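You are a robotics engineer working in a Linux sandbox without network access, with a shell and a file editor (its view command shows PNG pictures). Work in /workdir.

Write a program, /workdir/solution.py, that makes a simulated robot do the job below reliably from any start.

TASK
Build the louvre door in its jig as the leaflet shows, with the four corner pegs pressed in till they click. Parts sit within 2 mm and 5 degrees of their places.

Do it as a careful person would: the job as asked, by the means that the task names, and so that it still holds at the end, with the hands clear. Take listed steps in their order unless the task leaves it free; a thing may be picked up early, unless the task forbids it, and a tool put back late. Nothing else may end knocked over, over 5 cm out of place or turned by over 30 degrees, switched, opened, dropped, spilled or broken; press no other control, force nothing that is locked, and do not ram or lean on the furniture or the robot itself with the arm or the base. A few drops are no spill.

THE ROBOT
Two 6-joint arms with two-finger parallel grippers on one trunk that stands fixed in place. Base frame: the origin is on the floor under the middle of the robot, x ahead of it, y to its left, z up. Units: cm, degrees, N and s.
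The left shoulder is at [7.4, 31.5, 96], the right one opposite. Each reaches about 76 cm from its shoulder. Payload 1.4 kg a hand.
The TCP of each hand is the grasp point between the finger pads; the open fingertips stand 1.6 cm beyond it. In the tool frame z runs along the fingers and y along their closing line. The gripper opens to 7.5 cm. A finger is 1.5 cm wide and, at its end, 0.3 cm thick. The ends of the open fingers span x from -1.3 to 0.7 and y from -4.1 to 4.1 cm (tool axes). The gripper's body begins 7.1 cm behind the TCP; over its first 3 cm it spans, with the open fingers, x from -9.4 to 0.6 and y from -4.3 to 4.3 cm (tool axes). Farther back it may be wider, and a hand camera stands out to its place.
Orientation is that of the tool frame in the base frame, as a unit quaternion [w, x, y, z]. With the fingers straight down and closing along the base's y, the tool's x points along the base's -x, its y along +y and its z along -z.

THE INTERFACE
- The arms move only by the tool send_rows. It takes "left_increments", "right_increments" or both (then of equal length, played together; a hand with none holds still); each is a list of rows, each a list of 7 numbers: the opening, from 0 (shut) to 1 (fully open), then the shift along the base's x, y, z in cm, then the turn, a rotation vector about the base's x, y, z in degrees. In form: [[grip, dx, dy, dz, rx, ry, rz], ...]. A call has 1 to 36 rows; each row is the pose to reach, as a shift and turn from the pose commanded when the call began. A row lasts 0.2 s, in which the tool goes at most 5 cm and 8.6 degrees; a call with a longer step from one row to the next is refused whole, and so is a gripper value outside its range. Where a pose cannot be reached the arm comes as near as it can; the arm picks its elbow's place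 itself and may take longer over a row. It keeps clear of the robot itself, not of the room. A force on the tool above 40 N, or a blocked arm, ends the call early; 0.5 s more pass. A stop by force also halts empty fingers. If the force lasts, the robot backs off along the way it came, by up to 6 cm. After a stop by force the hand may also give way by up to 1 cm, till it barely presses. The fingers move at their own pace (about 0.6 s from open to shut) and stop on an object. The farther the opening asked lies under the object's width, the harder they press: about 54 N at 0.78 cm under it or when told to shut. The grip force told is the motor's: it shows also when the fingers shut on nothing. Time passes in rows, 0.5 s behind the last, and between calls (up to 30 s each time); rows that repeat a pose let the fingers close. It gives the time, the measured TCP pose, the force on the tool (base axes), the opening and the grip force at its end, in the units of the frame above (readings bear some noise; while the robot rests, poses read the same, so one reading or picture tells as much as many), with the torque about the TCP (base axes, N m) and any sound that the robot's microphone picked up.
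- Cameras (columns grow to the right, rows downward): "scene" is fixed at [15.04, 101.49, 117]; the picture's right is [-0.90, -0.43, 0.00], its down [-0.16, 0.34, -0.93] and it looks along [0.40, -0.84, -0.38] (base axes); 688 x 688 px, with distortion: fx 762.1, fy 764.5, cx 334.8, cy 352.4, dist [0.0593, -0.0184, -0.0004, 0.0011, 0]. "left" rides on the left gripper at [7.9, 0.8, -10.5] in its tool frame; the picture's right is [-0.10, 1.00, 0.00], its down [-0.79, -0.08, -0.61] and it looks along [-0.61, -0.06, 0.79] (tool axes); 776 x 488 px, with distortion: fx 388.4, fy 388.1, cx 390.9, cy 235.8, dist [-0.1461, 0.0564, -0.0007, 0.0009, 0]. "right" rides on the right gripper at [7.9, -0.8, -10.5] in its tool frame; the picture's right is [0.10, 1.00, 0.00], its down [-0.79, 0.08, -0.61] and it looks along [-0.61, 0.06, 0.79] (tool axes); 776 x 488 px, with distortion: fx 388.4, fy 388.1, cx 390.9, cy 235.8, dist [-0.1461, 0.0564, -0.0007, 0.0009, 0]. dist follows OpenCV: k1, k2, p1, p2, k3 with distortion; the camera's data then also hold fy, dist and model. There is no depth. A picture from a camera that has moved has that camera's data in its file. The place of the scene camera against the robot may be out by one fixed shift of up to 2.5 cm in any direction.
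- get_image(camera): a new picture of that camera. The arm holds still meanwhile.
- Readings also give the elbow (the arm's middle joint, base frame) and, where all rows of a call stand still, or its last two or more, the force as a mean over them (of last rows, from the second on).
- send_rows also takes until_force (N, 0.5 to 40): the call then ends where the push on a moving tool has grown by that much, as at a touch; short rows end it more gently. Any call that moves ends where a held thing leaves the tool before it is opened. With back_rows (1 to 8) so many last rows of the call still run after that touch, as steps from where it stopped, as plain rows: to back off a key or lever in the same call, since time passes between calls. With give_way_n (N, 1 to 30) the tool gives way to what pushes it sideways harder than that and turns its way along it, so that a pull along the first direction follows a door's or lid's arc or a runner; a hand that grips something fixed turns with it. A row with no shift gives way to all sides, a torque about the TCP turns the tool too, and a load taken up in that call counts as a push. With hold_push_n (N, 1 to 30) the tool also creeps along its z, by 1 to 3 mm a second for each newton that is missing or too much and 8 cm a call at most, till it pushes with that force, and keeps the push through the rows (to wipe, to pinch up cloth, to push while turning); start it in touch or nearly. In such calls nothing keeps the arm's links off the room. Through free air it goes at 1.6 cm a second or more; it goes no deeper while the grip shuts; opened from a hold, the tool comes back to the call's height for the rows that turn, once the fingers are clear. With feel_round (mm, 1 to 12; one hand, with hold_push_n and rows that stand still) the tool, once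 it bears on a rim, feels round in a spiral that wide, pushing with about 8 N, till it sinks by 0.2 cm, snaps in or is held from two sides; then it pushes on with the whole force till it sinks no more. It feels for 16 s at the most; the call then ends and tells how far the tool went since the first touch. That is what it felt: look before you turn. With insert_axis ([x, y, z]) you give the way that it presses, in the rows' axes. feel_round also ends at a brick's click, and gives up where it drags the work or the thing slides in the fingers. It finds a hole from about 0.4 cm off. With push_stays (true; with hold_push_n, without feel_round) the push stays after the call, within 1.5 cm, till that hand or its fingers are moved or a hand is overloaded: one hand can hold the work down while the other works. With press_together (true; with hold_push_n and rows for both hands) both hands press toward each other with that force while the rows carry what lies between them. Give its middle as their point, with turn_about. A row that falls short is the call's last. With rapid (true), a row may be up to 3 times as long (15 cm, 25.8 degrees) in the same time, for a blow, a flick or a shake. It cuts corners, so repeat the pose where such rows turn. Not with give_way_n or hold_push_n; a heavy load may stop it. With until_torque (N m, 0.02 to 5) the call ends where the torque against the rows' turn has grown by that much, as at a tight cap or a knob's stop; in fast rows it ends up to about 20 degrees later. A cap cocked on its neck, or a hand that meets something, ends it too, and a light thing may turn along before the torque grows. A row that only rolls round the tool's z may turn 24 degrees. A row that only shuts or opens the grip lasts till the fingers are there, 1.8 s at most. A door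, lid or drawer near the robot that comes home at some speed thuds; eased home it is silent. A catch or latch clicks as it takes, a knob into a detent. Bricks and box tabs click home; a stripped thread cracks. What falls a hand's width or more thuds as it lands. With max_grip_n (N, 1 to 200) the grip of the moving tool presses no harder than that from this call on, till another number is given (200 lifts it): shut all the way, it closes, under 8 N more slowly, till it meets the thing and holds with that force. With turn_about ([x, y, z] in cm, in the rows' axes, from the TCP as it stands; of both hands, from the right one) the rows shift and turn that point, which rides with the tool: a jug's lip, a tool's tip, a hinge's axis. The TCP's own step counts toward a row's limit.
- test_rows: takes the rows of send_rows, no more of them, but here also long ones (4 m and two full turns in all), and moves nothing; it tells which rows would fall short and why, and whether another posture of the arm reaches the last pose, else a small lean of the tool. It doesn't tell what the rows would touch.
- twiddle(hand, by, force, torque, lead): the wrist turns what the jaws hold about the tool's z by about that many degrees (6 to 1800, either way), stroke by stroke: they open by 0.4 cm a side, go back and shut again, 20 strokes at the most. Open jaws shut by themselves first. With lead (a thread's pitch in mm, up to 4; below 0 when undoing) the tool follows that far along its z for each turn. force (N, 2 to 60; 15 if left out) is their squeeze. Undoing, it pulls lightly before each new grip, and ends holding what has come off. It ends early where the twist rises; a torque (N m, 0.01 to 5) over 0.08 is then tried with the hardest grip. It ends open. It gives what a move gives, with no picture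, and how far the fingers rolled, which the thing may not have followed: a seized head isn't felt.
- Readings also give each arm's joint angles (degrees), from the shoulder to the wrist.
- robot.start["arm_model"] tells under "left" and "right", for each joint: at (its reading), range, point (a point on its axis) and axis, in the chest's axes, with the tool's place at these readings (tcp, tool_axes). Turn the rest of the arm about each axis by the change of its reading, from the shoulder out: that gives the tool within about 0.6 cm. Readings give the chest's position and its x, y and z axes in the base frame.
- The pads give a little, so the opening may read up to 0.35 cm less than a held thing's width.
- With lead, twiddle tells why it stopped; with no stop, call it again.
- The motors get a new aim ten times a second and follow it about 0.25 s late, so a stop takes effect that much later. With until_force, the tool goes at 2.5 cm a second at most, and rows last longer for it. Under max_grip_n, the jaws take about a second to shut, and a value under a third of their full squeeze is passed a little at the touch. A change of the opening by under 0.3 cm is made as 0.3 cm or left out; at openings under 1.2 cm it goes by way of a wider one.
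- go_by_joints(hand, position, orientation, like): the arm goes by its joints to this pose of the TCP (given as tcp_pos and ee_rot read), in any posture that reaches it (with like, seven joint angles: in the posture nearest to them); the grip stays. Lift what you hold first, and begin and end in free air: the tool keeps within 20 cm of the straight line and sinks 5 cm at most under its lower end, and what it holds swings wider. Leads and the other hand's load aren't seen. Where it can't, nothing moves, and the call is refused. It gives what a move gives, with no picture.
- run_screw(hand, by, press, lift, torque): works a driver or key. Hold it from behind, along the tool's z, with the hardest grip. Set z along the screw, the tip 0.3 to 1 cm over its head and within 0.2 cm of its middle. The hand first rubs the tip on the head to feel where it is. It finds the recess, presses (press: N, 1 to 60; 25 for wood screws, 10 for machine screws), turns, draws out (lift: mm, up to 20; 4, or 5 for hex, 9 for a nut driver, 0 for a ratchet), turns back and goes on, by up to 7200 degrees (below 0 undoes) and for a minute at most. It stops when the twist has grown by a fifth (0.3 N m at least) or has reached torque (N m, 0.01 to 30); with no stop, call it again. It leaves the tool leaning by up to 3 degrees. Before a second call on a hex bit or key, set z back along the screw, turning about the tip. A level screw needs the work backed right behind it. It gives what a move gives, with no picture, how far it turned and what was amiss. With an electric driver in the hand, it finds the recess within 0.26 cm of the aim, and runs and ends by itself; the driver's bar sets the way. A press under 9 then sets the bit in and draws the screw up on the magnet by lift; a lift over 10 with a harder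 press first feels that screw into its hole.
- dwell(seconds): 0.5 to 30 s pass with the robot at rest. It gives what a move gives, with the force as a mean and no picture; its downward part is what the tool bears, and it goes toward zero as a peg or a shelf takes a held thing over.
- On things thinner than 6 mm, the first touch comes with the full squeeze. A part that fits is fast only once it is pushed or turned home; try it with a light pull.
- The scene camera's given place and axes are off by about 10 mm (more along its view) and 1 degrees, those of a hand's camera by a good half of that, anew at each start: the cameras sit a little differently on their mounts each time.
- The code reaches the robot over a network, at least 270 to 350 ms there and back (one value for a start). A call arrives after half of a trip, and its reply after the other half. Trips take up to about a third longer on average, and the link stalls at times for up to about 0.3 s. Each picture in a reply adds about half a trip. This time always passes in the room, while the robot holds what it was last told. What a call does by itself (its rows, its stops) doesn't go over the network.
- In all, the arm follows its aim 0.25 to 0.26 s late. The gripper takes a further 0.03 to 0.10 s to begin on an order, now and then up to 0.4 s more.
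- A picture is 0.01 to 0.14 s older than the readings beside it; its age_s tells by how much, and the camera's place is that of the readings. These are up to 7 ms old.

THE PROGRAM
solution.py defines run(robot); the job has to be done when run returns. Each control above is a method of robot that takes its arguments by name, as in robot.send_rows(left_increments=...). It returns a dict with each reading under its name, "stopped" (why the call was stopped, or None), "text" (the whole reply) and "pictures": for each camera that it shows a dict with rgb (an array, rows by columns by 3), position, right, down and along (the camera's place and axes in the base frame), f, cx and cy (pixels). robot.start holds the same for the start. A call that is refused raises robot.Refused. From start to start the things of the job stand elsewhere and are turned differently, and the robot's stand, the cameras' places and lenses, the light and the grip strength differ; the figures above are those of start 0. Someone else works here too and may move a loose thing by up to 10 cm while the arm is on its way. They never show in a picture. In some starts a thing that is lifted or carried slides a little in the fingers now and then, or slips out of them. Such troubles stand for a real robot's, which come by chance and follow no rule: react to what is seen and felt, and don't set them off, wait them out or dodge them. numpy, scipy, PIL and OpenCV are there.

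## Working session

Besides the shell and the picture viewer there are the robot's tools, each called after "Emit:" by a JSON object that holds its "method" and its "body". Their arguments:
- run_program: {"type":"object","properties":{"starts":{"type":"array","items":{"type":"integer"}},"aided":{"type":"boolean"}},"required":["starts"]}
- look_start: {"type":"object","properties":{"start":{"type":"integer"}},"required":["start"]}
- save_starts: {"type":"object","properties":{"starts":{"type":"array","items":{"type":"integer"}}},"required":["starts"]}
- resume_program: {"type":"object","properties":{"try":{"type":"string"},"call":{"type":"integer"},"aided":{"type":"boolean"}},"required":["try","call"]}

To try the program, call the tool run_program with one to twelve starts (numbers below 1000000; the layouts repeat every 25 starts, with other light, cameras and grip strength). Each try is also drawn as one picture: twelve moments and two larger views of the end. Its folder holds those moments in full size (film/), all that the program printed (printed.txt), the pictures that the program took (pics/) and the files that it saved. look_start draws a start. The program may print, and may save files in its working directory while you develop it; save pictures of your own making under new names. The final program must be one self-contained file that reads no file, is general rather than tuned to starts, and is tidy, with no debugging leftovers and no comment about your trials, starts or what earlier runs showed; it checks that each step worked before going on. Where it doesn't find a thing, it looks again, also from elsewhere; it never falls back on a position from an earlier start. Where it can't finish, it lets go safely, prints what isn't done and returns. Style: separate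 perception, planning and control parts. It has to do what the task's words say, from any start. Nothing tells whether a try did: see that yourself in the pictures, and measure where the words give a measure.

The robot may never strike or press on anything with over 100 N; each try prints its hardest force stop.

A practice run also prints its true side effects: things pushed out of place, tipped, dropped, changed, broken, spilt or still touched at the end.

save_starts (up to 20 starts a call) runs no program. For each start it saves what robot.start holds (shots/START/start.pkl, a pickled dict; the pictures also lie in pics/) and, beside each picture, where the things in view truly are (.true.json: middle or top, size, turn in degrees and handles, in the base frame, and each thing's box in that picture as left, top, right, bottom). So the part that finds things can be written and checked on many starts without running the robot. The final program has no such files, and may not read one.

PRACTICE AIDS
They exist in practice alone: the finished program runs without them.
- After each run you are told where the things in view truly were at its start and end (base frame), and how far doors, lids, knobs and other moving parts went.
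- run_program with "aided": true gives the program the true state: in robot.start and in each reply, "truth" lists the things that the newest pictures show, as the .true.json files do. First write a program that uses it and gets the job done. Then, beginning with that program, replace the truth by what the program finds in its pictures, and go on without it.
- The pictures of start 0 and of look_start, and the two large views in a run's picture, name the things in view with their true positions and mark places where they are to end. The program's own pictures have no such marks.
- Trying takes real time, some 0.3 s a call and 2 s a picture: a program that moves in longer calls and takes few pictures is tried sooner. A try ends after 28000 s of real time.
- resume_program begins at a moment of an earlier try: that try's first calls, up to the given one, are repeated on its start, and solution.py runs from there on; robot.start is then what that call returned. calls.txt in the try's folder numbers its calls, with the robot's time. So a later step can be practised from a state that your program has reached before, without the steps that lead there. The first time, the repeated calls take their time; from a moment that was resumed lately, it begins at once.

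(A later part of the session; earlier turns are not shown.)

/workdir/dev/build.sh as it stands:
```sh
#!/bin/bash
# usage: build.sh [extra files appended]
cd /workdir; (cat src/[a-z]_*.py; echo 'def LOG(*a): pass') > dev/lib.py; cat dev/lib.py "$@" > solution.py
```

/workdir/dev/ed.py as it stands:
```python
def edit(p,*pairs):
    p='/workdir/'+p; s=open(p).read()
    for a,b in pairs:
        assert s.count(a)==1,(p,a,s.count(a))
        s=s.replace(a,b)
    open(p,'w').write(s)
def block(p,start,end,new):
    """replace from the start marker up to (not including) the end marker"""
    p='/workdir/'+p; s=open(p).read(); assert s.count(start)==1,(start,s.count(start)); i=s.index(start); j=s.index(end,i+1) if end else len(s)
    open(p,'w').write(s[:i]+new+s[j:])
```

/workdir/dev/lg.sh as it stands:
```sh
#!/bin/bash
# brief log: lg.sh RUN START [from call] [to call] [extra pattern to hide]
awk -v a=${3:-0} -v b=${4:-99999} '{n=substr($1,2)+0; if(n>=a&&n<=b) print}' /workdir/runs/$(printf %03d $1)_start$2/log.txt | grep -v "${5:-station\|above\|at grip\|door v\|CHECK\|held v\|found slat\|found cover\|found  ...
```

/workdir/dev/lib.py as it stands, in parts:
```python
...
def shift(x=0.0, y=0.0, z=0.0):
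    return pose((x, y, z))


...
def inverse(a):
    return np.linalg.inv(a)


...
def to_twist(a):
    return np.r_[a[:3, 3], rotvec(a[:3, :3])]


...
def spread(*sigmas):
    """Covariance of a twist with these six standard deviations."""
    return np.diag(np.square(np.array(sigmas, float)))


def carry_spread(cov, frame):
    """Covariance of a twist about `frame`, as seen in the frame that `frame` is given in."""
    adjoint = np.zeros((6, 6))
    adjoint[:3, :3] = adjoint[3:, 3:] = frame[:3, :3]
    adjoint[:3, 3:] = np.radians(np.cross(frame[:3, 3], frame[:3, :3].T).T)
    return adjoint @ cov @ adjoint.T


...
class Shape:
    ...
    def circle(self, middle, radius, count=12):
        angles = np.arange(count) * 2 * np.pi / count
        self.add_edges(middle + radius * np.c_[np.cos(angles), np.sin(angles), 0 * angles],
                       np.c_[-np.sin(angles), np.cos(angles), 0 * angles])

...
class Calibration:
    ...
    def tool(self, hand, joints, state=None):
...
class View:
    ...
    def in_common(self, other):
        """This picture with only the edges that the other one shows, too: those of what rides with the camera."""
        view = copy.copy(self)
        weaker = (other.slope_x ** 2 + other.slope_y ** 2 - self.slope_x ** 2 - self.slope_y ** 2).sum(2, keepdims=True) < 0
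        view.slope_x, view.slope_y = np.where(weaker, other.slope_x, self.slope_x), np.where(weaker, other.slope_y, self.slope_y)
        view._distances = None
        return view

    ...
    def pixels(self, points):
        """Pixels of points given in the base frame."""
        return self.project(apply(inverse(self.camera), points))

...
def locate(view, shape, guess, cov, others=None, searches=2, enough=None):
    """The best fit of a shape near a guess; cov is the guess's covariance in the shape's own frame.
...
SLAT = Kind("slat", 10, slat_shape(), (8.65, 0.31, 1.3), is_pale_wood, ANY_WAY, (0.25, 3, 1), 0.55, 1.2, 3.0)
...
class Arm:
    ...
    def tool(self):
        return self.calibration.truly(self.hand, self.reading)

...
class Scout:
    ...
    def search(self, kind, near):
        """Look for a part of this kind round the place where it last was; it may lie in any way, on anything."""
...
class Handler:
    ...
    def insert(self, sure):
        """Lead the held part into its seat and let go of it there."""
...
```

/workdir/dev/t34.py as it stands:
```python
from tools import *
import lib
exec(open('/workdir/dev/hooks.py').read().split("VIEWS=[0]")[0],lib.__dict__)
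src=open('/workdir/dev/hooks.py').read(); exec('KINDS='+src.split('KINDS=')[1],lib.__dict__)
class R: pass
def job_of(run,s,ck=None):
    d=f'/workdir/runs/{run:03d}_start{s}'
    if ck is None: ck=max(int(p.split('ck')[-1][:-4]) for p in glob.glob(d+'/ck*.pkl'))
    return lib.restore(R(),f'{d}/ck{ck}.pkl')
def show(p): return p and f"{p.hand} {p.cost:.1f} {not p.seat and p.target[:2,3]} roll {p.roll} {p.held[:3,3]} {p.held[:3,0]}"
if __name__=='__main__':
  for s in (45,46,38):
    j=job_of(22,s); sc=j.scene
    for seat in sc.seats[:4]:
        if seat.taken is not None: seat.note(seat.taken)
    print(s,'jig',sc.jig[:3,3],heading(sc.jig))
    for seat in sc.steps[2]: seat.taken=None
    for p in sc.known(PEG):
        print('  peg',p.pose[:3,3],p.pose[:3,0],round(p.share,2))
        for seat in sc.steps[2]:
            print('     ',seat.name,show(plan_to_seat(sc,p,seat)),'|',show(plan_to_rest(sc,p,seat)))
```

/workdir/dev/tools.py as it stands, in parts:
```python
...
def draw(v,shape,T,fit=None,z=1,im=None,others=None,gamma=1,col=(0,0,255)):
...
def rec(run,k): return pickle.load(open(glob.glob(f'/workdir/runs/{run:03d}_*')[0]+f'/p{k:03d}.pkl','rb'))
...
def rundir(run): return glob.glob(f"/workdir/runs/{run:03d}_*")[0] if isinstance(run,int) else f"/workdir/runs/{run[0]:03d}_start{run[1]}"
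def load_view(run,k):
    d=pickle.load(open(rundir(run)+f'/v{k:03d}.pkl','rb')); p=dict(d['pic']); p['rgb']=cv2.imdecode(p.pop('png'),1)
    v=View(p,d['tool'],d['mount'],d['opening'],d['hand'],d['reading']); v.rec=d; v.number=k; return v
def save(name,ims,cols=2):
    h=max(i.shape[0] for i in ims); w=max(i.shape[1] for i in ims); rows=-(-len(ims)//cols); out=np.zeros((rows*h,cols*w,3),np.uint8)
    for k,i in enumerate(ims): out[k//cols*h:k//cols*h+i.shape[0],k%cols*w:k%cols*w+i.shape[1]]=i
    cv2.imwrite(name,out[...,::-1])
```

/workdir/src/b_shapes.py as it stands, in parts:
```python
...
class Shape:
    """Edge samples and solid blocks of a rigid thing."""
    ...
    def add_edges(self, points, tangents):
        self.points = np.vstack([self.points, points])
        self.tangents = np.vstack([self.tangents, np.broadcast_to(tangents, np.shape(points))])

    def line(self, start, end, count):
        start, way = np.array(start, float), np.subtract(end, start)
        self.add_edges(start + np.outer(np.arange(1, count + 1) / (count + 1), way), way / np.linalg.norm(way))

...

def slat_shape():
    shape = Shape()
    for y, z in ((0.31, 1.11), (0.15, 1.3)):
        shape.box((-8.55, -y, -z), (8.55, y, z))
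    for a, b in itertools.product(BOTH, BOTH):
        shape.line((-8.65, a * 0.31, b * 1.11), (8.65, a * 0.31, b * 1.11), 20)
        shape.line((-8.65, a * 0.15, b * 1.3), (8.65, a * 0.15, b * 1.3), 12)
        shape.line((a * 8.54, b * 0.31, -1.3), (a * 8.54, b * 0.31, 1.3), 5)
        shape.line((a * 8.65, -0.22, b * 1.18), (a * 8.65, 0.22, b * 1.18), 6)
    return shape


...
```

```bash
cd /workdir && H='station\|above\|at grip\|door v\|CHECK\|held v\|found slat\|found rail\|stile \[\|   press\|part v\|laid v\|   haul\|found peg\|snap\|== .* peg\|peg?'; for s in 83 88; do echo "=== $s"; dev/lg.sh 29 $s 0 99999 "$H" | cut -c1-160 | head -75; done
```

```text
=== 83
[6] find jig [(160, 0.79, [32.2, 14.2]), (143, 0.5, [69.8, 12.9]), (43, 0.35, [32.3, -12.7])]
[44] found tray [ 32.1 -29.72 75.23] yaw 0 tilt 0 share 0.98
[53] found cover strip [31.26 52.96 76.63] yaw 7 tilt 2 share 0.86
[53] found cover strip [21.75 61.21 76.48] yaw 8 tilt 32 share 0.81
[53] jig [32.58 13.74] -0.3 miss 4.1
[70] find jig [(181, 0.82, [34.1, 13.8]), (104, 0.47, [31.8, -14.4]), (46, 0.53, [26.6, -16.1]), (178, 0.79, [34.1, 13.8])]
[70] jig [34.1 13.77] -2.6 miss 3.2
[88] find jig [(192, 0.83, [35.2, 13.7]), (95, 0.48, [31.9, -14.5]), (186, 0.81, [35.2, 13.7]), (192, 0.83, [35.2, 13.7])]
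[88] jig [35.23 13.7 ] -0.7 miss 1.6
[111] find jig [(183, 0.83, [35.6, 13.7]), (183, 0.83, [35.6, 13.7]), (98, 0.52, [31.6, -14.5]), (183, 0.83, [35.6, 13.7])]
[111] jig [35.62 13.72] -1.7 miss 1.5
[137] find jig [(188, 0.84, [35.7, 13.7]), (188, 0.84, [35.7, 13.7]), (96, 0.48, [32.0, -14.4]), (190, 0.85, [35.7, 13.7])]
[137] jig [35.7 13.72] -1.6 miss 1.4
[161] find jig [(181, 0.79, [35.8, 13.7]), (76, 0.38, [36.5, -14.7]), (183, 0.8, [35.8, 13.7]), (190, 0.83, [35.8, 13.7])]
[161] jig [35.82 13.7 ] -1.3 miss 1.2
[161] TROUBLE the jig cannot be held anywhere
[161] == left stile left cost 0.3 to seat [31.98 -5.09 76.1 ] roll 0 held [-2.47 -0. 1.15] [-1. 0. -0.09]
[185] RESULT left stile v38 (83, 0.94, ([-0. , -0.01, 0.02, -0.39, -0.01, 0.03]), (0.04))
[185] == right stile right cost 0.4 to seat [ 32.03 -11.53 76.12] roll 0 held [-2.5 0. 1.3] [-1. 0. 0.]
[210] RESULT right stile v42 (90, 0.94, ([-0. , 0. , 0.01, 0. , 0.11, 0.04]), (0.04))
[210] == far rail right cost 1.9 to rest [ 32.05 -24.51 76.17] roll 0 held [-4.5 0. 1.3] [-1. -0. 0.]
[231] == far rail left cost 0.4 to seat [34.31 10.61 78.32] roll 0 held [-4.46 0. 0.97] [-1. 0. -0.09]
[258] RESULT far rail v50 (74, 1.0, ([-0. , -0. , -0.07, -0.15, 0.31, -0.01]), (-0.0))
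[258] == near rail right cost 1.4 to seat [ 32.02 -18.12 76.12] roll 0 held [-4.5 -0. 1.75] [-1. 0. 0.09]
[286] RESULT near rail v54 (75, 0.93, ([-0. , -0. , -0.02, -0.02, -0.1 , -0.06]), (0.0))
[341] width 0.83
[343] LOST a peg was lost [ 48.75 -22.72 76.1 ]
[409] RESULT far left peg v93 (24, 0.77, ([ 0.7 , -0.01, 0.01, 0.08, 0.06, 0.15]), (-0.33))
[424] RESULT far left peg v95 (23, 0.66, ([ 1.64, 0.01, -0.01, 0.08, -0.55, -0.29]), (-0.31))
[426] NOTE 426 right hand out of reach, approached as far as the arm can row 10 (row 10: the arm would meet the robot's body; short by 0.5 cm and 1.0 degrees)
[426] TROUBLE the arm was stopped on its way
[427] NOTE 427 right hand out of reach, approached as far as the arm can row 1 (row 1: the arm would meet the robot's body; short by 0.4 cm and 1.0 degrees)
[427] TROUBLE the arm was stopped on its way
[428] NOTE 428 right hand out of reach, approached as far as the arm can row 1 (row 1: the arm would meet the robot's body; short by 0.3 cm and 1.0 degrees)
[428] TROUBLE the arm was stopped on its way
[429] NOTE 429 right hand out of reach, approached as far as the arm can row 2 (row 2: the arm would meet the robot's body; short by 0.3 cm and 1.0 degrees)
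[429] TROUBLE the arm was stopped on its way
[436] NOTE 436 right hand out of reach, approached as far as the arm can row 5 (row 5: the arm would meet the robot's body; short by 0.4 cm and 0.0 degrees)
[472] RESULT far right peg v103 (26, 0.84, ([ 0.39, 0.04, 0.02, 0.05, 0.68, -1.34]), (-0.25))
[486] RESULT far right peg v105 (27, 0.77, ([ 1.61, -0.01, -0.02, 0.05, 0.29, -1.02]), (-0.32))
[532] RESULT near left peg v113 (21, 0.68, ([-0.06, 0. , -0.06, 0.02, -0.96, -0.09]), (0.06))
[552] RESULT near left peg v115 (29, 0.83, ([ 1.56, -0.02, -0.07, 0.02, -1.52, 0.15]), (-0.23))
[555] LOST a peg was lost [ 62.76 -14.65 74.9 ]
[587] LOST a peg was lost [29.64 10.91 77.34]
[615] RESULT near right peg v131 (22, 0.71, ([ 0.47, 0.03, 0.02, 0.03, 0.3 , -0.61]), (-0.3))
[630] RESULT near right peg v133 (26, 0.74, ([ 1.69, 0.03, -0.07, 0.02, -1.26, -1.2 ]), (-0.24))
[630] == slat 1 left cost 0.3 to seat [25.19 40.07 76.46] roll 0 held [-3. 0. 1.5] [-1. -0. -0.09]
[653] RESULT slat 1 v137 (51, 0.94, ([-0. , 0.01, -0.01, 0.13, 0.03, -0.02]), (-0.01))
[653] == slat 2 left cost 0.3 to seat [28.27 40.4 76.46] roll 0 held [-3. 0. 1.5] [-1. 0. -0.09]
[677] RESULT slat 2 v141 (57, 0.92, ([-0. , -0. , -0.03, 0.39, 0.02, 0.03]), (-0.01))
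[677] == slat 3 left cost 0.3 to seat [31.47 40.79 76.5 ] roll 0 held [-3. 0. 1.5] [-1. 0. -0.09]
[700] RESULT slat 3 v145 (56, 0.9, ([-0. , -0.01, -0.03, 0.38, 0. , 0.03]), (-0.01))
[700] == slat 4 left cost 0.3 to seat [34.43 41.25 76.55] roll 0 held [-3. 0. 1.5] [-1. 0. -0.09]
[722] RESULT slat 4 v149 (41, 0.84, ([-0. , -0. , -0.02, 0.51, 0.01, -0.02]), (0.0))
[722] == slat 5 left cost 0.3 to seat [37.49 41.59 76.59] roll 0 held [-3. 0. 1.5] [-1. -0. -0.09]
[744] RESULT slat 5 v153 (59, 0.98, ([-0.01, -0.01, -0.03, 0.26, 0.01, 0.05]), (-0.0))
[744] == slat 6 left cost 0.3 to seat [40.64 42. 76.48] roll 0 held [-3. -0. 1.5] [-1. -0. -0.09]
[766] RESULT slat 6 v157 (43, 0.86, ([-0.01, -0.01, -0.03, 0.55, 0.02, -0.02]), (0.0))
[766] == slat 7 left cost 0.3 to seat [43.71 42.41 76.52] roll 0 held [-3. 0. 1.5] [-1. 0. -0.09]
[790] RESULT slat 7 v161 (39, 0.81, ([-0.01, -0.03, -0.01, -0.31, 0. , -0.03]), (0.02))
[790] == slat 8 left cost 0.3 to seat [46.74 42.85 76.56] roll 0 held [-3. 0. 1.5] [-1. -0. -0.09]
[814] RESULT slat 8 v165 (53, 0.87, ([-0.01, -0.02, -0.02, 0.41, 0.02, 0.02]), (0.0))
[814] == slat 9 left cost 1.8 to seat [22.13 39.71 76.51] roll 0 held [-1.53 0. 1.41] [ 0.94 -0. 0.34]
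[835] RESULT slat 9 v169 (54, 0.9, ([-0.01, -0.01, -0.02, 0.65, 0.03, -0. ]), (0.01))
[835] == slat 10 left cost 8.2 to seat [19.09 39.34 76.44] roll 27 held [-2.98 -0.32 1.94] [-1. 0. 0.09]
[841] light width 0.62
[845] NOTE 845 left hand out of reach, approached as far as the arm can row 24 (row 24: the arm would meet the robot's body; short by 0.6 cm and 5.0 degrees)
[845] TROUBLE the arm was stopped on its way
[846] NOTE 846 left hand out of reach, approached as far as the arm can row 1 (row 1: the arm would meet the robot's body; short by 1.1 cm and 6.0 degrees)
[846] TROUBLE the arm was stopped on its way
[847] NOTE 847 left hand out of reach, approached as far as the arm can row 1 (row 1: the arm would meet the robot's body; short by 1.1 cm and 6.0 degrees)
[847] TROUBLE the arm was stopped on its way
[848] NOTE 848 left hand out of reach, approached as far as the arm can row 1 (row 1: the arm would meet the robot's body; short by 1.1 cm and 6.0 degrees)
[848] TROUBLE the arm was stopped on its way
[849] NOTE 849 left hand out of reach, approached as far as the arm can row 1 (row 1: the arm would meet the robot's body; short by 1.1 cm and 6.0 degrees)
=== 88
[6] find jig [(221, 0.74, [51.9, 7.3]), (109, 0.4, [54.2, -17.1]), (78, 0.5, [51.6, -23.0])]
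[44] found tray [ 51.26 -40.92 75.51] yaw -0 tilt 0 share 0.98
[53] found cover strip [53.02 49.82 76.5 ] yaw 0 tilt 0 share 0.81
[53] found cover strip [53.06 44.02 76.45] yaw 1 tilt 1 share 0.75
[53] jig [51.61 3.61] -0.4 miss 10.6
[78] find jig [(175, 0.76, [41.9, 1.9]), (37, 0.41, [49.4, -27.8]), (64, 0.29, [32.6, 8.0]), (175, 0.76, [41.9, 1.9])]
[78] jig [41.91 1.91] -4.3 miss 3.3
[98] find jig [(180, 0.77, [41.5, 3.4]), (55, 0.4, [49.5, -25.3]), (179, 0.77, [41.5, 3.4]), (182, 0.78, [41.5, 3.4])]
[98] jig [41.45 3.38] -1.4 miss 0.8
[98] == left stile right cost 1.9 to rest [ 51.48 -16.31 76.35] roll 0 held [-2.5 0. 1.3] [-1. 0. 0.]
[117] == left stile left cost 0.4 to seat [40.06 0.06 78.26] roll 0 held [-2.47 0. 1.15] [-1. 0. -0.09]
[145] RESULT left stile v36 (94, 0.97, ([-0.03, -0. , 0.04, -0.12, 0.03, 0.01]), (0.06))
[145] == right stile right cost 0.4 to seat [ 51.45 -22.7 76.36] roll 0 held [-2.47 0. 1.15] [-1. 0. -0.09]
[174] RESULT right stile v40 (76, 1.0, ([-0.02, -0. , 0.03, 0.16, 0.05, -0. ]), (0.05))
[174] == far rail right cost 4.1 to seat [ 51.34 -29.29 76.39] roll 0 held [-3.9 -0. 3.85] [-0.87 -0. 0.5 ]
[201] RESULT far rail v44 (64, 0.91, ([ 0.04, 0.02, -0.03, -0.05, -0.13, -0.03]), (-0.0))
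[201] == near rail right cost 0.4 to seat [ 51.29 -35.71 76.41] roll 0 held [-4.46 -0. 0.97] [-1. -0. -0.09]
[226] RESULT near rail v48 (57, 1.0, ([-0.01, 0.03, -0.06, -0.08, -0.28, -0.23]), (0.0))
[345] TROUBLE the far left peg does not go in
[390] TROUBLE the far left peg does not go in
[423] RESULT far left peg v103 (22, 0.71, ([ 0.57, -0.02, 0. , 0.21, -0.03, 0.23]), (-0.32))
[438] RESULT far left peg v105 (24, 0.69, ([ 1.69, -0.02, -0.01, 0.21, -0.26, 0.07]), (-0.31))
[476] RESULT far right peg v113 (20, 0.65, ([ 0.31, 0.01, -0.07, 0.15, -0.01, 0.09]), (-0.31))
[486] RESULT far right peg v115 (36, 0.88, ([ 0.86, -0.05, -0.02, 0.15, 0.56, 0.56]), (-0.26))
[496] RESULT far right peg v117 (35, 0.85, ([ 0.88, -0.02, -0.04, 0.15, -0.22, 0.46]), (-0.3))
[511] RESULT far right peg v119 (31, 0.84, ([ 1.33, -0.01, -0.04, 0.15, -0.3 , 0.38]), (-0.3))
[527] RESULT far right peg v121 (29, 0.83, ([ 1.6 , -0.01, -0.04, 0.15, -0.21, 0.27]), (-0.31))
[529] LOST a peg was lost [ 48.05 -46.6 74.85]
[580] RESULT near left peg v133 (19, 0.61, ([ 0.52, -0.03, -0.02, 0.2 , -0.16, 0.15]), (-0.32))
[594] RESULT near left peg v135 (24, 0.69, ([ 1.71, -0.01, -0.03, 0.2 , -0.05, 0.02]), (-0.31))
[621] RESULT near right peg v139 (31, 0.56, ([-1.63, 0.04, -0.12, 0.19, 0.69, -2.21]), (1.63))
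[623] RESULT near right peg v140 (40, 0.7, ([-0.58, 0.1 , -0.24, 0.17, -4.68, -3.68]), (0.59))
[623] TROUBLE the near right peg does not sit right
[646] RESULT near right peg v144 (35, 0.81, ([ 0.58, -0.06, 0.01, 0.01, 0.62, 0.07]), (-0.3))
[661] RESULT near right peg v146 (25, 0.71, ([ 1.68, -0.06, -0.05, 0.02, -0.07, 0.17]), (-0.31))
[661] == slat 1 left cost 0.4 to seat [39.09 32. 76.4 ] roll 0 held [-3. 0. 1.5] [-1. 0. -0.09]
[689] RESULT slat 1 v150 (40, 0.87, ([-0. , 0.04, 0.01, 0.36, -0.02, 0.08]), (0.0))
[689] == slat 2 left cost 0.4 to seat [42.25 32.04 76.41] roll 0 held [-3. 0. 1.5] [-1. 0. -0.09]
[711] RESULT slat 2 v154 (33, 0.72, ([-0. , 0.05, 0.01, 0.11, -0.04, 0.02]), (0.0))
[711] == slat 3 left cost 0.4 to seat [45.33 31.99 76.42] roll 0 held [-3. 0. 1.5] [-1. -0. -0.09]
[736] RESULT slat 3 v158 (51, 0.72, ([-0.1 , 0.04, 0.02, -0.41, -0.13, -0.09]), (0.04))
[736] == slat 4 left cost 0.4 to seat [48.42 32.02 76.45] roll 0 held [-3. 0. 1.5] [-1. 0. -0.09]
[762] TROUBLE the slat 4 does not go in
[762] == slat 4 left cost 0.4 to seat [48.61 31.25 76.6 ] roll 0 held [-3. -0. 1.5] [-1. 0. -0.09]
[764] LOST a slat was lost [48.65 31.15 76.6 ]
[770] == slat 4 left cost 0.4 to seat [48.56 32.55 76.71] roll 0 held [-3. 0. 1.5] [-1. -0. -0.09]
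[809] TROUBLE the slat 4 does not go in
[809] == slat 4 left cost 0.4 to seat [48.62 32.32 76.63] roll 0 held [-3. -0. 1.5] [-1. -0. -0.09]
[834] RESULT slat 4 v181 (37, 0.76, ([-0. , 0.04, -0.01, 0.02, -0.05, 0.07]), (-0.0))
[834] == slat 5 left cost 0.4 to seat [51.54 32.04 76.49] roll 0 held [-3. 0. 1.5] [-1. 0. -0.09]
[862] TROUBLE the slat 5 does not go in
[862] == slat 5 left cost 0.4 to seat [51.94 31.27 76.51] roll 0 held [-3. 0. 1.5] [-1. 0. -0.09]
[885] TROUBLE the slat 5 does not go in
[885] == slat 5 left cost 0.4 to seat [51.98 31.15 76.71] roll 0 held [-3. 0. 1.5] [-1. 0. -0.09]
[910] TROUBLE the slat 5 does not go in
[910] == slat 5 left cost 0.4 to seat [52.04 31.04 76.73] roll 0 held [-3. 0. 1.5] [-1. 0. -0.09]
[935] TROUBLE the slat 5 does not go in
[935] == slat 5 left cost 0.4 to seat [52.17 31.13 76.74] roll 0 held [-3. -0. 1.5] [-1. 0. -0.09]
[937] LOST a slat was lost [52.14 31.07 76.74]
[943] == slat 5 left cost 0.4 to seat [54.61 32.08 76.49] roll 0 held [-3. -0. 1.5] [-1. 0. -0.09]
[970] TROUBLE the slat 5 does not go in
[970] FAILED the slat 5 does not go in
```

```bash
cd /workdir && dev/lg.sh 29 76 800 880 'CHECK\|door v\|at grip\|above' | grep -v "station" | cut -c1-140; dev/lg.sh 29 88 711 890 'CHECK\|door v\|at grip\|above' | grep -v station | cut -c1-140; grep -h "held v" runs/029_*/log.txt | grep -c SLID
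```

```text
[802] RESULT slat 6 v164 (56, 0.84, ([-0.03, 0.02, -0.03, 0.26, -0.07, 0.07]), (-0.0))
[802] == slat 7 left cost 0.3 to seat [44.08 42.99 76.6 ] roll 0 held [-3. -0. 1.5] [-1. -0. -0.09]
[805] part v165 (85, 0.79, ([-0.11, 0.27, -0.12, -0.01, 0.16, 0.23]))
[815] held v167 n=33 s=0.82 gain 20 [-1.12 -0.01 0.06 -0.18 -0.69 0.16] SLID
[820] held v169 n=37 s=0.93 gain -2 [ 0.01 -0.01 0.01 0.12 0.13 -0.06] 
[830] laid v170 (52, 0.8, ([ 0.03, 0.06, -0. , -0.13, -0.04, 0.04]))
[830] found slat [43.61 42.8 76.35] yaw 88 tilt 1 share 0.80
[830] TROUBLE the slat 7 does not go in
[830] == slat 7 left cost 0.3 to seat [43.61 42.8 76.35] roll 0 held [-3. 0. 1.5] [-1. 0. -0.09]
[832] part v171 (91, 0.84, ([-0.02, -0.04, 0.11, -0.04, -0.11, -0.05]))
[842] held v173 n=23 s=0.68 gain 4 [ 0.04 -0.01 -0.02 -0.35 -0.13 -0.01] 
[854] RESULT slat 7 v174 (67, 0.97, ([-0.09, 0.02, 0.01, 0.97, -0.12, 0.09]), (0.04))
[854] == slat 8 left cost 0.3 to seat [47.16 41.63 76.47] roll 0 held [-3. -0. 1.5] [-1. 0. -0.09]
[857] part v175 (78, 0.87, ([-0.08, 0.28, -0.03, 0.02, 0.04, 0.15]))
[868] held v177 n=31 s=0.82 gain 12 [-0.58 -0.01 0.09 -0.09 -2.21 0.11] SLID
[873] held v179 n=29 s=0.85 gain 17 [ 0.59 -0.01 -0.14 -0.04 2.4 -0.08] SLID
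[879] laid v180 (58, 0.89, ([-0.06, 0.01, 0. , 0.08, 0.02, -0.01]))
[879] found slat [46.71 41.45 76.42] yaw 88 tilt 0 share 0.89
[879] TROUBLE the slat 8 does not go in
[879] == slat 8 left cost 0.3 to seat [46.71 41.45 76.42] roll 0 held [-3. 0. 1.5] [-1. 0. -0.09]
[711] RESULT slat 2 v154 (33, 0.72, ([-0. , 0.05, 0.01, 0.11, -0.04, 0.02]), (0.0))
[711] == slat 3 left cost 0.4 to seat [45.33 31.99 76.42] roll 0 held [-3. 0. 1.5] [-1. -0. -0.09]
[714] part v155 (65, 0.6, ([-0.09, -0.05, 0.01, -0.08, 0.03, -0.06]))
[724] held v157 n=24 s=0.71 gain 0 [-0.12 -0.01 0.02 0.01 -0.16 0.1 ] 
[736] RESULT slat 3 v158 (51, 0.72, ([-0.1 , 0.04, 0.02, -0.41, -0.13, -0.09]), (0.04))
[736] == slat 4 left cost 0.4 to seat [48.42 32.02 76.45] roll 0 held [-3. 0. 1.5] [-1. 0. -0.09]
[739] part v159 (81, 0.75, ([-0.32, -0.1 , 0.11, -0.09, 0.02, -0.03]))
[750] held v161 n=31 s=0.82 gain 10 [-0.64 -0. 0.42 -0.07 -5.54 0.32] SLID
[755] held v163 n=28 s=0.72 gain 0 [-0.35 0.01 0.04 0.06 0.18 0.1 ] 
[762] laid v164 (52, 0.75, ([-0.38, -0.05, 0. , -0.12, 0.45, -0.23]))
[762] found slat [48.61 31.25 76.6 ] yaw 90 tilt 0 share 0.73
[762] TROUBLE the slat 4 does not go in
[762] == slat 4 left cost 0.4 to seat [48.61 31.25 76.6 ] roll 0 held [-3. -0. 1.5] [-1. 0. -0.09]
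[764] part v165 (59, 0.55, ([-0.11, -0.04, -0. , -0.02, 0.05, -0.02]))
[764] LOST a slat was lost [48.65 31.15 76.6 ]
[770] found slat [48.56 32.55 76.71] yaw 90 tilt 1 share 0.72
[770] == slat 4 left cost 0.4 to seat [48.56 32.55 76.71] roll 0 held [-3. 0. 1.5] [-1. -0. -0.09]
[772] part v169 (69, 0.64, ([-0.08, -0.04, -0.06, -0.02, 0.08, 0.08]))
[783] held v171 n=25 s=0.71 gain 1 [-0.22 -0.01 -0.01 -0.29 -0.03 0.05] 
[797] held v174 n=29 s=0.85 gain 8 [ 0.42 -0. 0.27 -0.27 -9.1 0.05] SLID
[802] held v176 n=31 s=0.91 gain 0 [ 0.02 -0. 0.01 0.02 -0.05 0.04] 
[809] laid v177 (52, 0.9, ([-0.15, 0.01, 0. , -0.36, 0.32, 0.22]))
[809] found slat [48.62 32.32 76.63] yaw 90 tilt 0 share 0.88
[809] TROUBLE the slat 4 does not go in
[809] == slat 4 left cost 0.4 to seat [48.62 32.32 76.63] roll 0 held [-3. -0. 1.5] [-1. -0. -0.09]
[811] part v178 (72, 0.67, ([-0.06, -0.05, 0.05, -0.07, -0.08, -0.05]))
[824] held v180 n=23 s=0.68 gain 3 [ 0.12 -0. -0. -0.15 -0.04 0.08] 
[834] RESULT slat 4 v181 (37, 0.76, ([-0. , 0.04, -0.01, 0.02, -0.05, 0.07]), (-0.0))
[834] == slat 5 left cost 0.4 to seat [51.54 32.04 76.49] roll 0 held [-3. 0. 1.5] [-1. 0. -0.09]
[837] part v182 (65, 0.6, ([-0.15, -0.22, 0.02, -0.03, 0.05, -0.01]))
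[849] held v184 n=30 s=0.79 gain 9 [-0.55 -0.01 0.36 -0.45 -6.67 0.58] SLID
[854] held v186 n=29 s=0.83 gain -2 [ 0.3 0. -0.01 0.26 -0.34 -0.13] 
[862] laid v187 (49, 0.86, ([-0.66, -0.08, -0.01, -0.23, 0.3 , -0.23]))
[862] found slat [51.94 31.27 76.51] yaw 90 tilt 2 share 0.81
[862] TROUBLE the slat 5 does not go in
[862] == slat 5 left cost 0.4 to seat [51.94 31.27 76.51] roll 0 held [-3. 0. 1.5] [-1. 0. -0.09]
[864] part v188 (70, 0.69, ([ 0.1 , -0.02, 0.18, 0. , -0.18, 0.01]))
[874] held v190 n=28 s=0.80 gain 10 [-0.24 0.01 0.17 0.06 -3.42 0.19] SLID
[879] held v192 n=30 s=0.75 gain 16 [-0.81 0.01 0.14 0.08 -0.85 0.16] SLID
[885] laid v193 (46, 0.71, ([-0.34, -0.02, 0.01, -0.02, -0.04, 0.1 ]))
[885] found slat [51.98 31.15 76.71] yaw 90 tilt 1 share 0.70
[885] TROUBLE the slat 5 does not go in
[885] == slat 5 left cost 0.4 to seat [51.98 31.15 76.71] roll 0 held [-3. 0. 1.5] [-1. 0. -0.09]
[887] part v194 (70, 0.68, ([-0.21, -0.01, 0.02, 0.08, 0.02, 0.02]))
16
```

```bash
cd /workdir && cat > dev/t44.py <<'E'
from t34 import *
ims=[]
for a in sys.argv[1:]:
    r,s,k=map(int,a.split(':')); run=(r,s)
    v=load_view(run,k); w=load_view(run,k-1); u=v.in_common(w); held=v.rec['load']
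    f=locate(u,SLAT.shape,v.tool@held,carry_spread(spread(.5,.04,.5,.7,7,.7),inverse(held)@shift(z=1.)))
    print(k,f.count,round(f.share,2),to_twist(inverse(held)@inverse(v.tool)@f.pose))
    g=np.sqrt(u.slope_x**2+u.slope_y**2).max(2); g=cv2.resize(np.dstack([np.clip(g*8,0,255).astype(np.uint8)]*3),None,fx=3,fy=3)
    c=(slice(0,480),slice(1000,1300))
    ims+=[draw(w,SLAT.shape,w.tool@held,None,z=3)[c],draw(v,SLAT.shape,f.pose,f,z=3)[c],g[c]]
save('/tmp/a.png',ims,6)
E
python3 dev/t44.py 29:76:167 29:76:177 29:88:161 29:88:184 29:88:190 29:88:192
```

```text
167 33 0.82 [-1.12 -0.01  0.06 -0.18 -0.69  0.16]
177 31 0.82 [-0.58 -0.01  0.09 -0.09 -2.15  0.1 ]
161 31 0.82 [-0.64 -0.    0.42 -0.07 -5.54  0.32]
184 30 0.79 [-0.55 -0.01  0.36 -0.45 -6.67  0.58]
190 28 0.8 [-0.24  0.01  0.17  0.06 -3.41  0.19]
192 29 0.74 [-0.81  0.01  0.15  0.06 -0.85  0.17]
```

View /tmp/a.png

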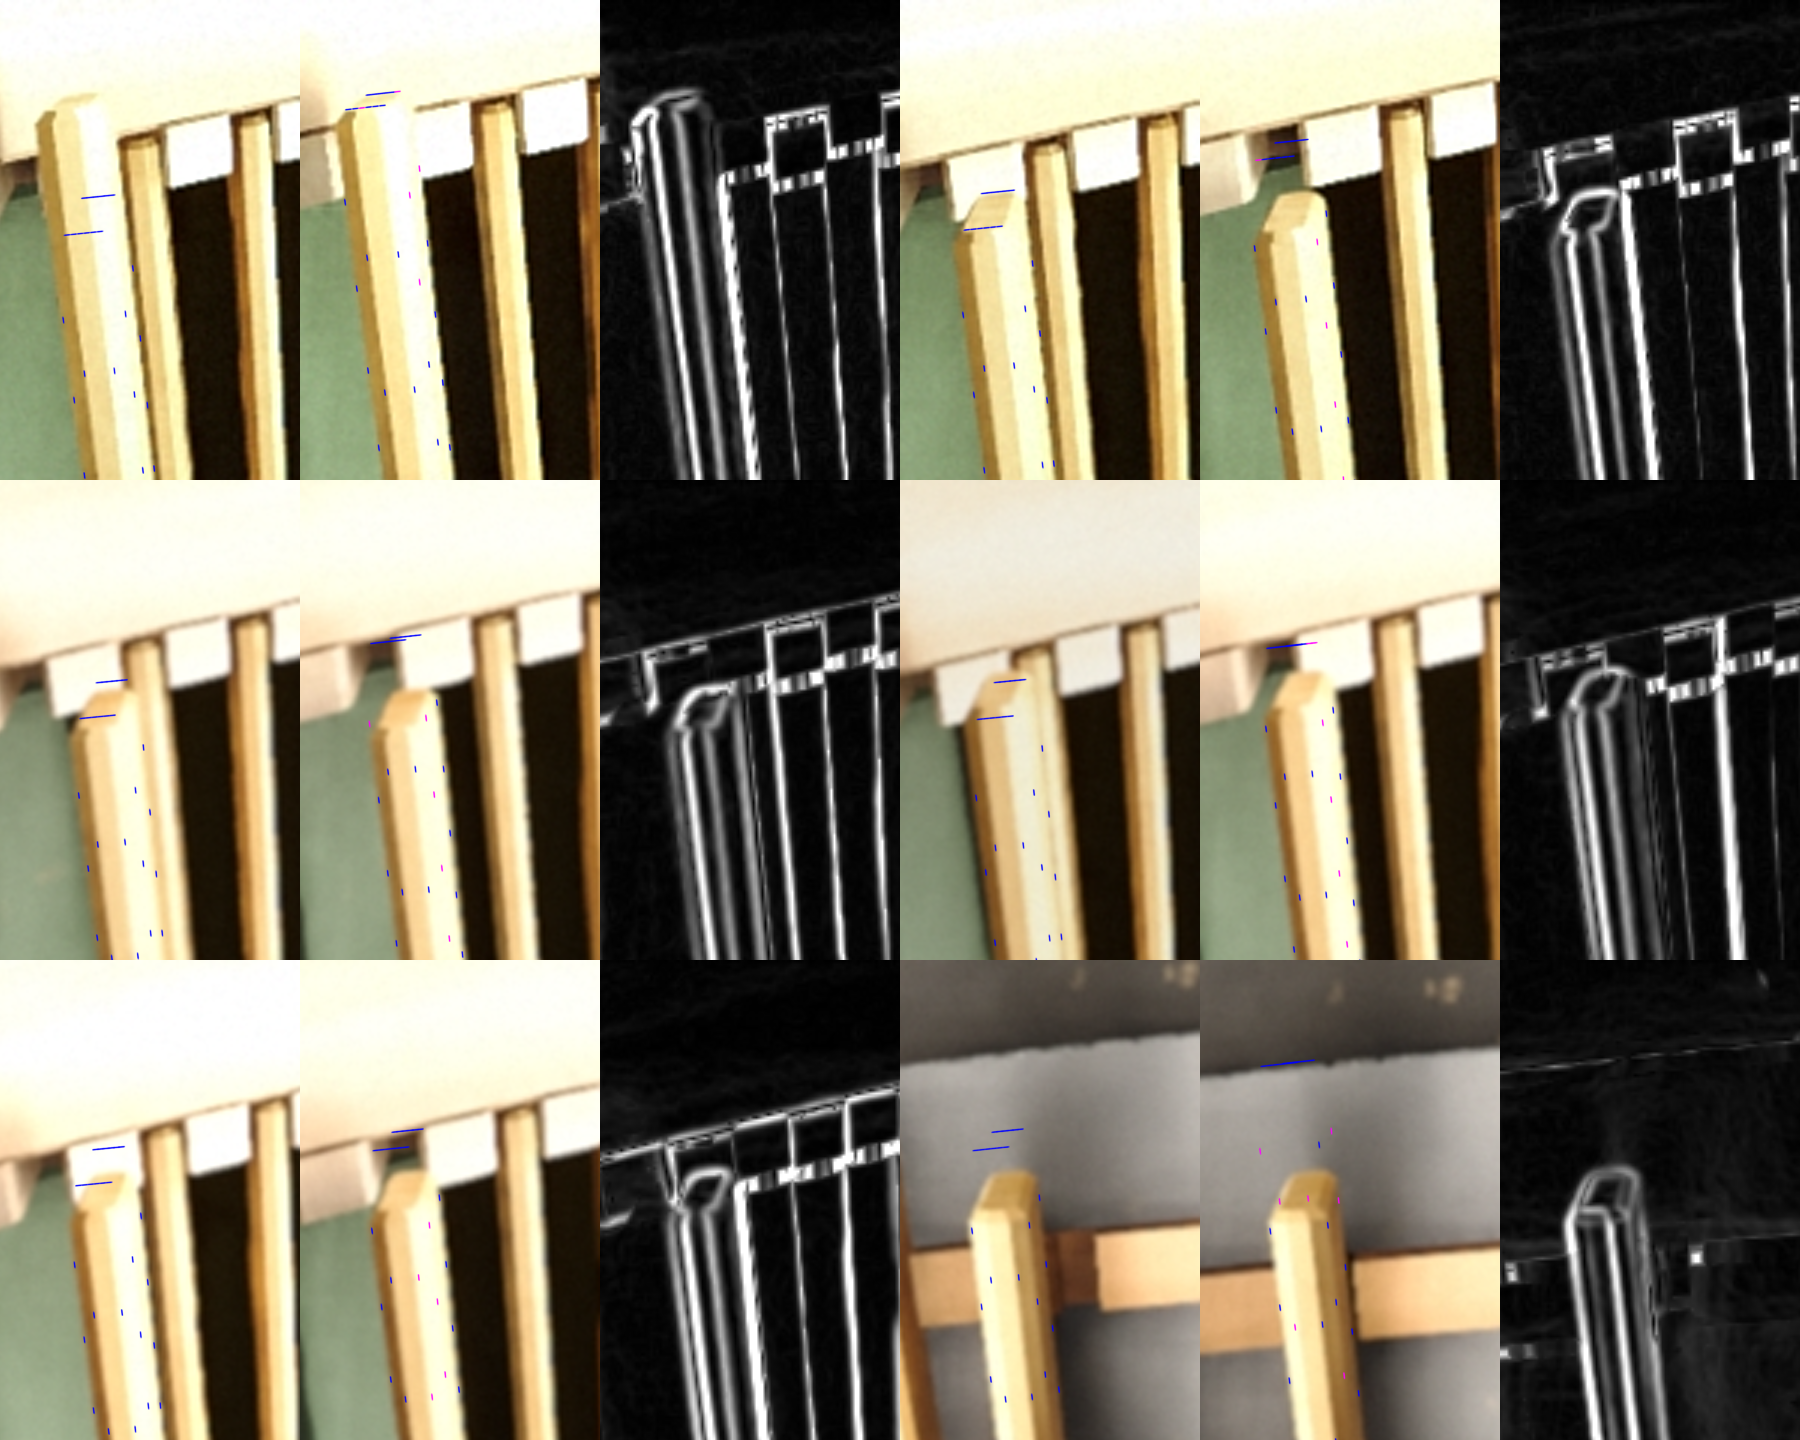

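```bash
cd /workdir && python3 - <<'E'
import sys; sys.path.insert(0,'dev')
from ed import *
edit('src/b_shapes.py',('''def slat_shape():
    shape = Shape()
''','''def slat_shape():
    """Seen edge-on, a slat's ends are told from what lies behind by where its long edges stop: they are sampled closely there."""
    shape, along = Shape(), 8.47 * np.sin(np.radians(np.linspace(-80, 80, 22)))
'''),('''        shape.line((-8.65, a * 0.31, b * 1.11), (8.65, a * 0.31, b * 1.11), 20)
        shape.line((-8.65, a * 0.15, b * 1.3), (8.65, a * 0.15, b * 1.3), 12)
''','''        for y, z in ((0.31, 1.11), (0.15, 1.3)):
            shape.add_edges([(x, a * y, b * z) for x in along], (1, 0, 0))
'''),("(a * 8.65, 0.22, b * 1.18), 6)","(a * 8.65, 0.22, b * 1.18), 4)"))
E
dev/build.sh; cat > dev/t45.py <<'E'
from t34 import *
import re
for s in (76,88,83):
    run=(29,s); L=open(rundir(run)+'/log.txt').read().split('\n'); kind=None; out=[]
    for l in L:
        if '== ' in l: kind='slat' in l
        m=re.search(r'held v(\d+).*gain (\S+) (\[.*\])',l)
        if m and kind:
            k=int(m[1]); v=load_view(run,k); u=v.in_common(load_view(run,k-1)); held=v.rec['load']
            F=[locate(u,SLAT.shape,v.tool@held,carry_spread(c,inverse(held)@shift(z=1.)),enough=.5) for c in (spread(0.16, 0.04, 0.1, 0.5, 0.6, 0.5), spread(0.5, 0.04, 0.5, 0.7, 7, 0.7))]
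            t=[to_twist(inverse(held)@inverse(v.tool)@f.pose)[[0,2,4]] for f in F]
            print(s,k,'old',m[2],np.array(m[3][1:-1].split(),float)[[0,2,4]],'| new',F[0].count,round(F[0].share,2),t[0],'gain',round(F[1].merit-F[0].merit),t[1])
E
python3 dev/t45.py
```

```text
76 143 old 4 [ 0.03 -0.01  0.04] | new 39 0.87 [ 0.03 -0.02 -0.  ] gain 3 [ 0.04 -0.14  0.02]
76 147 old 6 [-0.03 -0.01 -0.02] | new 35 0.78 [-0.03 -0.   -0.02] gain 3 [-0.04  0.06 -2.14]
76 151 old 0 [ 0.07 -0.01 -0.3 ] | new 39 0.87 [ 0.07 -0.01 -0.26] gain 0 [ 0.09 -0.12 -0.5 ]
76 155 old 0 [ 0.   -0.01 -0.13] | new 34 0.76 [ 0.   -0.01 -0.11] gain 5 [ 0.02 -0.12 -0.1 ]
76 159 old 5 [ 0.09 -0.01 -0.09] | new 30 0.67 [ 0.09 -0.02 -0.08] gain 8 [ 0.08  0.05 -3.11]
76 163 old 4 [ 0.07 -0.01 -0.03] | new 31 0.69 [ 0.07 -0.01 -0.05] gain 10 [ 0.02  0.2  -3.79]
76 167 old 20 [-1.12  0.06 -0.69] | new 32 0.71 [ 0.    0.   -0.01] gain 0 [ 0.01  0.08 -0.85]
76 169 old -2 [0.01 0.01 0.13] | new 40 0.8 [0.01 0.01 0.12] gain 0 [0.   0.06 0.18]
76 173 old 4 [ 0.04 -0.02 -0.13] | new 35 0.78 [ 0.04 -0.02 -0.12] gain 0 [ 0.06 -0.19 -0.2 ]
76 177 old 12 [-0.58  0.09 -2.21] | new 34 0.76 [ 0.01 -0.01 -0.07] gain 3 [-0.05  0.25 -4.27]
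76 179 old 17 [ 0.59 -0.14  2.4 ] | new 27 0.6 [ 0.33 -0.01  0.1 ] gain 11 [ 0.59 -0.15  2.43]
76 183 old 4 [ 0.16  0.   -0.15] | new 34 0.76 [ 0.16 -0.01 -0.09] gain 5 [ 0.09  0.32 -4.63]
76 187 old 6 [ 0.05 -0.01 -0.05] | new 35 0.78 [ 0.05 -0.02 -0.01] gain 2 [ 0.02  0.09 -3.36]
76 191 old 0 [-0.16 -0.02  0.15] | new 41 0.91 [-0.16 -0.03  0.15] gain 0 [-0.2  -0.28  0.59]
88 149 old 3 [-0.19  0.02 -0.13] | new 39 0.87 [0.02 0.   0.  ] gain 3 [-0.07  0.41 -4.92]
88 153 old 7 [-0.35  0.    0.13] | new 34 0.76 [-0.24  0.    0.07] gain 3 [-0.28  0.21 -2.  ]
88 157 old 0 [-0.12  0.02 -0.16] | new 31 0.69 [-0.11  0.01  0.02] gain 10 [-0.5   0.21 -2.13]
88 161 old 10 [-0.64  0.42 -5.54] | new 33 0.75 [ 0.08 -0.   -0.05] gain 1 [ 0.01  0.34 -4.53]
88 163 old 0 [-0.35  0.04  0.18] | new 25 0.51 [-0.    0.    0.03] gain 24 [ 0.69 -0.37  5.44]
88 171 old 1 [-0.22 -0.01 -0.03] | new 32 0.73 [ 0.13 -0.01 -0.08] gain 4 [ 0.08  0.2  -4.13]
88 174 old 8 [ 0.42  0.27 -9.1 ] | new 25 0.56 [ 0.17 -0.03 -0.15] gain 19 [ 0.43  0.23 -9.11]
88 176 old 0 [ 0.02  0.01 -0.05] | new 43 0.96 [ 0.02  0.01 -0.04] gain 0 [ 0.02  0.15 -0.1 ]
88 180 old 3 [ 0.12 -0.   -0.04] | new 33 0.75 [ 0.12 -0.01 -0.06] gain 3 [ 0.07  0.26 -4.41]
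88 184 old 9 [-0.55  0.36 -6.67] | new 34 0.76 [-0.12 -0.02 -0.03] gain 0 [-0.13 -0.03 -2.68]
88 186 old -2 [ 0.3  -0.01 -0.34] | new 38 0.84 [ 0.3  -0.02 -0.26] gain -5 [ 0.39 -0.24  6.48]
88 190 old 10 [-0.24  0.17 -3.42] | new 27 0.6 [-0.11 -0.02  0.12] gain 10 [-0.24  0.14 -3.47]
88 192 old 16 [-0.81  0.14 -0.85] | new 25 0.56 [ 0.25 -0.01  0.09] gain 12 [ 0.51 -0.16  2.99]
88 196 old 9 [-0.5   0.4  -6.89] | new 20 0.43 [-0.36 -0.02  0.11] gain 3 [-0.4   0.1  -3.01]
88 198 old 0 [ 0.19 -0.   -0.26] | new 18 0.38 [ 0.18 -0.01 -0.15] gain 6 [ 0.01  0.01 -0.4 ]
88 202 old 10 [-0.4   0.13 -2.74] | new 22 0.49 [-0.2  -0.01  0.06] gain 5 [-0.49  0.4  -6.62]
88 204 old 15 [-0.59  0.17 -2.08] | new 20 0.42 [-0.    0.01  0.  ] gain 8 [ 1.13 -0.05  2.32]
88 212 old 9 [-0.54  0.18 -4.22] | new 34 0.77 [-0.02 -0.02 -0.04] gain 4 [-0.04  0.06 -3.11]
88 214 old 9 [ 0.48 -0.2   4.52] | new 37 0.82 [ 0.45 -0.02 -0.01] gain -2 [ 0.49 -0.25  4.43]
83 136 old -2 [ 0.   -0.02 -0.02] | new 30 0.81 [ 0.   -0.03 -0.04] gain 6 [ 0.   -0.15 -0.28]
83 140 old 0 [ 0.   -0.01 -0.01] | new 21 0.57 [ 0.   -0.01 -0.02] gain 3 [ 0.01 -0.03 -0.76]
83 144 old 0 [-0.    0.01  0.02] | new 27 0.77 [-0.    0.01  0.03] gain 1 [-0.02 -0.    1.38]
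83 148 old 0 [ 0.   -0.01 -0.01] | new 24 0.71 [ 0.   -0.02 -0.05] gain 0 [ 0.01 -0.05 -0.49]
83 152 old -2 [ 0.   -0.    0.01] | new 29 0.78 [ 0.   -0.   -0.01] gain 0 [ 0.   -0.02 -0.13]
83 156 old 0 [ 0.   -0.    0.01] | new 24 0.65 [ 0. -0. -0.] gain 2 [-0.01 -0.03  0.51]
83 160 old 0 [ 0.   -0.02 -0.03] | new 24 0.65 [ 0.   -0.02 -0.04] gain 10 [ 0.02 -0.06 -1.57]
83 164 old 0 [-0.    0.    0.02] | new 35 0.95 [ 0.   -0.    0.01] gain 0 [ 0.   -0.01 -0.22]
83 168 old 2 [ 0.    0.01 -0.01] | new 22 0.81 [-0.   -0.    0.01] gain 0 [-0.01  0.    0.46]
```

```bash
cd /workdir && for a in "89 387 389" "89 416 418" "79 425 428" "79 498 509" "83 330 343" "83 552 555" "83 580 587" "88 527 529" "76 974 998"; do dev/lg.sh 29 $a 'CHECK\|door v\|RESULT\|found\|LOST' | cut -c1-150; done
```

```text
[387] laid v87 (39, 1.0, ([ 0.35, 0.04, 0.13, 0. , -0.1 , -0.03]))
[387] == far right peg right cost 3.7 to seat [34.16 -3.99 77.35] roll 0 held [-0.34 0. 1.89] [-0.71 0. 0.71]
[389] part v88 None
[416] laid v95 (38, 0.95, ([-0.42, 0.02, 0.14, 0. , 0.18, -0.98]))
[416] == far right peg right cost 3.5 to seat [34.28 -3.88 77.38] roll 0 held [-0.34 0. 1.9 ] [ 0.71 -0. -0.71]
[418] part v96 None
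[425] == near right peg right cost 29.6 to rest [ 74.03 -25.05 74.92] roll -24 held [-0.42 0.18 2.36] [-0.8 0.39 0.45]
[428] part v100 None
[498] == near right peg right cost 28.1 to rest [ 73.77 -24.83 75.08] roll -24 held [-0.42 0.18 2.36] [-0.8 0.39 0.45]
[500] part v136 (27, 0.49, ([-0.26, 0.02, -0.14, 0.01, 0.07, -0.08]))
[506] at grip [-0.04 -0.27 0.06 0.62 -0.24 -0.27]
[507] width 0.00
[330] peg? [ 80.06 -32.27 75.49] 0.45 2 1 -> [ 80.04 -32.4 75.46] 0.45 2 [75, 76]
[335] peg? [ 62.21 -31.53 75.15] 0.43 2 -4 -> [ 62.14 -31.74 75.15] 0.37 1 [77, 78]
[335] == far left peg right cost 7.8 to rest [ 48.49 -22.61 75.92] roll 0 held [0.36 0.01 1.65] [-0. -1. -0.]
[337] part v79 (33, 0.87, ([ 0.19, -0.1 , 0.09, -0.13, -0.14, 0.01]))
[340] at grip [-0.12 -0.15 0.24 0.18 -0.31 -0.06]
[341] width 0.83
[552] == near right peg right cost 12.1 to rest [ 62.76 -14.65 74.9 ] roll 0 held [-0.08 0. 1.46] [-0.87 0. 0.5 ]
[555] part v116 None
[585] laid v123 (33, 0.87, ([-0.22, -0.33, 0.21, -0.01, 0.24, 0.44]))
[585] == near right peg right cost 3.7 to seat [29.64 10.91 77.34] roll 0 held [-0.34 0. 1.9 ] [ 0.71 -0. -0.71]
[587] part v124 None
[527] == near left peg right cost 8.7 to rest [ 48.05 -46.6 74.85] roll 0 held [0.03 0. 1.2 ] [-1. -0. -0.09]
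[529] part v122 None
[974] == right cover strip left cost 6.9 to seat [46.93 61.87 76.11] roll 0 held [-2.86 0.86 5.28] [-0.77 0. 0.64]
[976] part v197 None
[982] == right cover strip left cost 2.6 to seat [47.25 61.78 75.31] roll 0 held [-4.47 -0. 2.16] [-0.98 -0. 0.17]
[984] part v201 (37, 0.54, ([ 0. , -0.01, 0.03, 0.01, -0.02, 0.01]))
[990] == right cover strip left cost 2.9 to seat [47.16 62.14 76.09] roll 0 held [-4.31 0.07 2.92] [-0.97 0. 0.26]
[992] part v205 (31, 0.66, ([ 0.01, -0.03, -0.06, -0.04, -0.02, 0.02]))
[995] at grip [-0.06 -0.13 -0.11 0.17 -0.28 0.05]
[996] width 0.90
[997] NOTE 997 left hand out of reach, approached as far as the arm can row 1 (row 1: the arm can't take that pose from this posture; short by 0.0 cm 
```

```bash
cd /workdir && cat > dev/t46.py <<'E'
from t34 import *
# run:start:view:x:y:z  -> picture with the expected place marked
ims=[]
for a in sys.argv[1:]:
    r,s,k,*p=a.split(':'); v=load_view((int(r),int(s)),int(k)); i=v.rgb.copy(); cv2.putText(i,':'.join((r,s,k)),(5,480),0,.7,(255,0,255),2)
    if p: cv2.circle(i,tuple(v.pixels(np.array(p,float)).round().astype(int)),3,(0,255,255),-1)
    ims.append(i[:, 90:690])
save('/tmp/a.png',ims,3)
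E
python3 dev/t46.py 29:89:88:34.16:-3.99:77.35 29:79:100:74.03:-25.05:74.92 29:79:136:73.77:-24.83:75.08 29:83:79:48.49:-22.61:75.92 29:83:116:62.76:-14.65:74.9 29:83:124:29.64:10.91:77.34 29:88:122:48.05:-46.6:74.85 29:76:197:46.93:61.87:76.11 29:76:205:47.16:62.14:76.09
```

```text
(no output)
```

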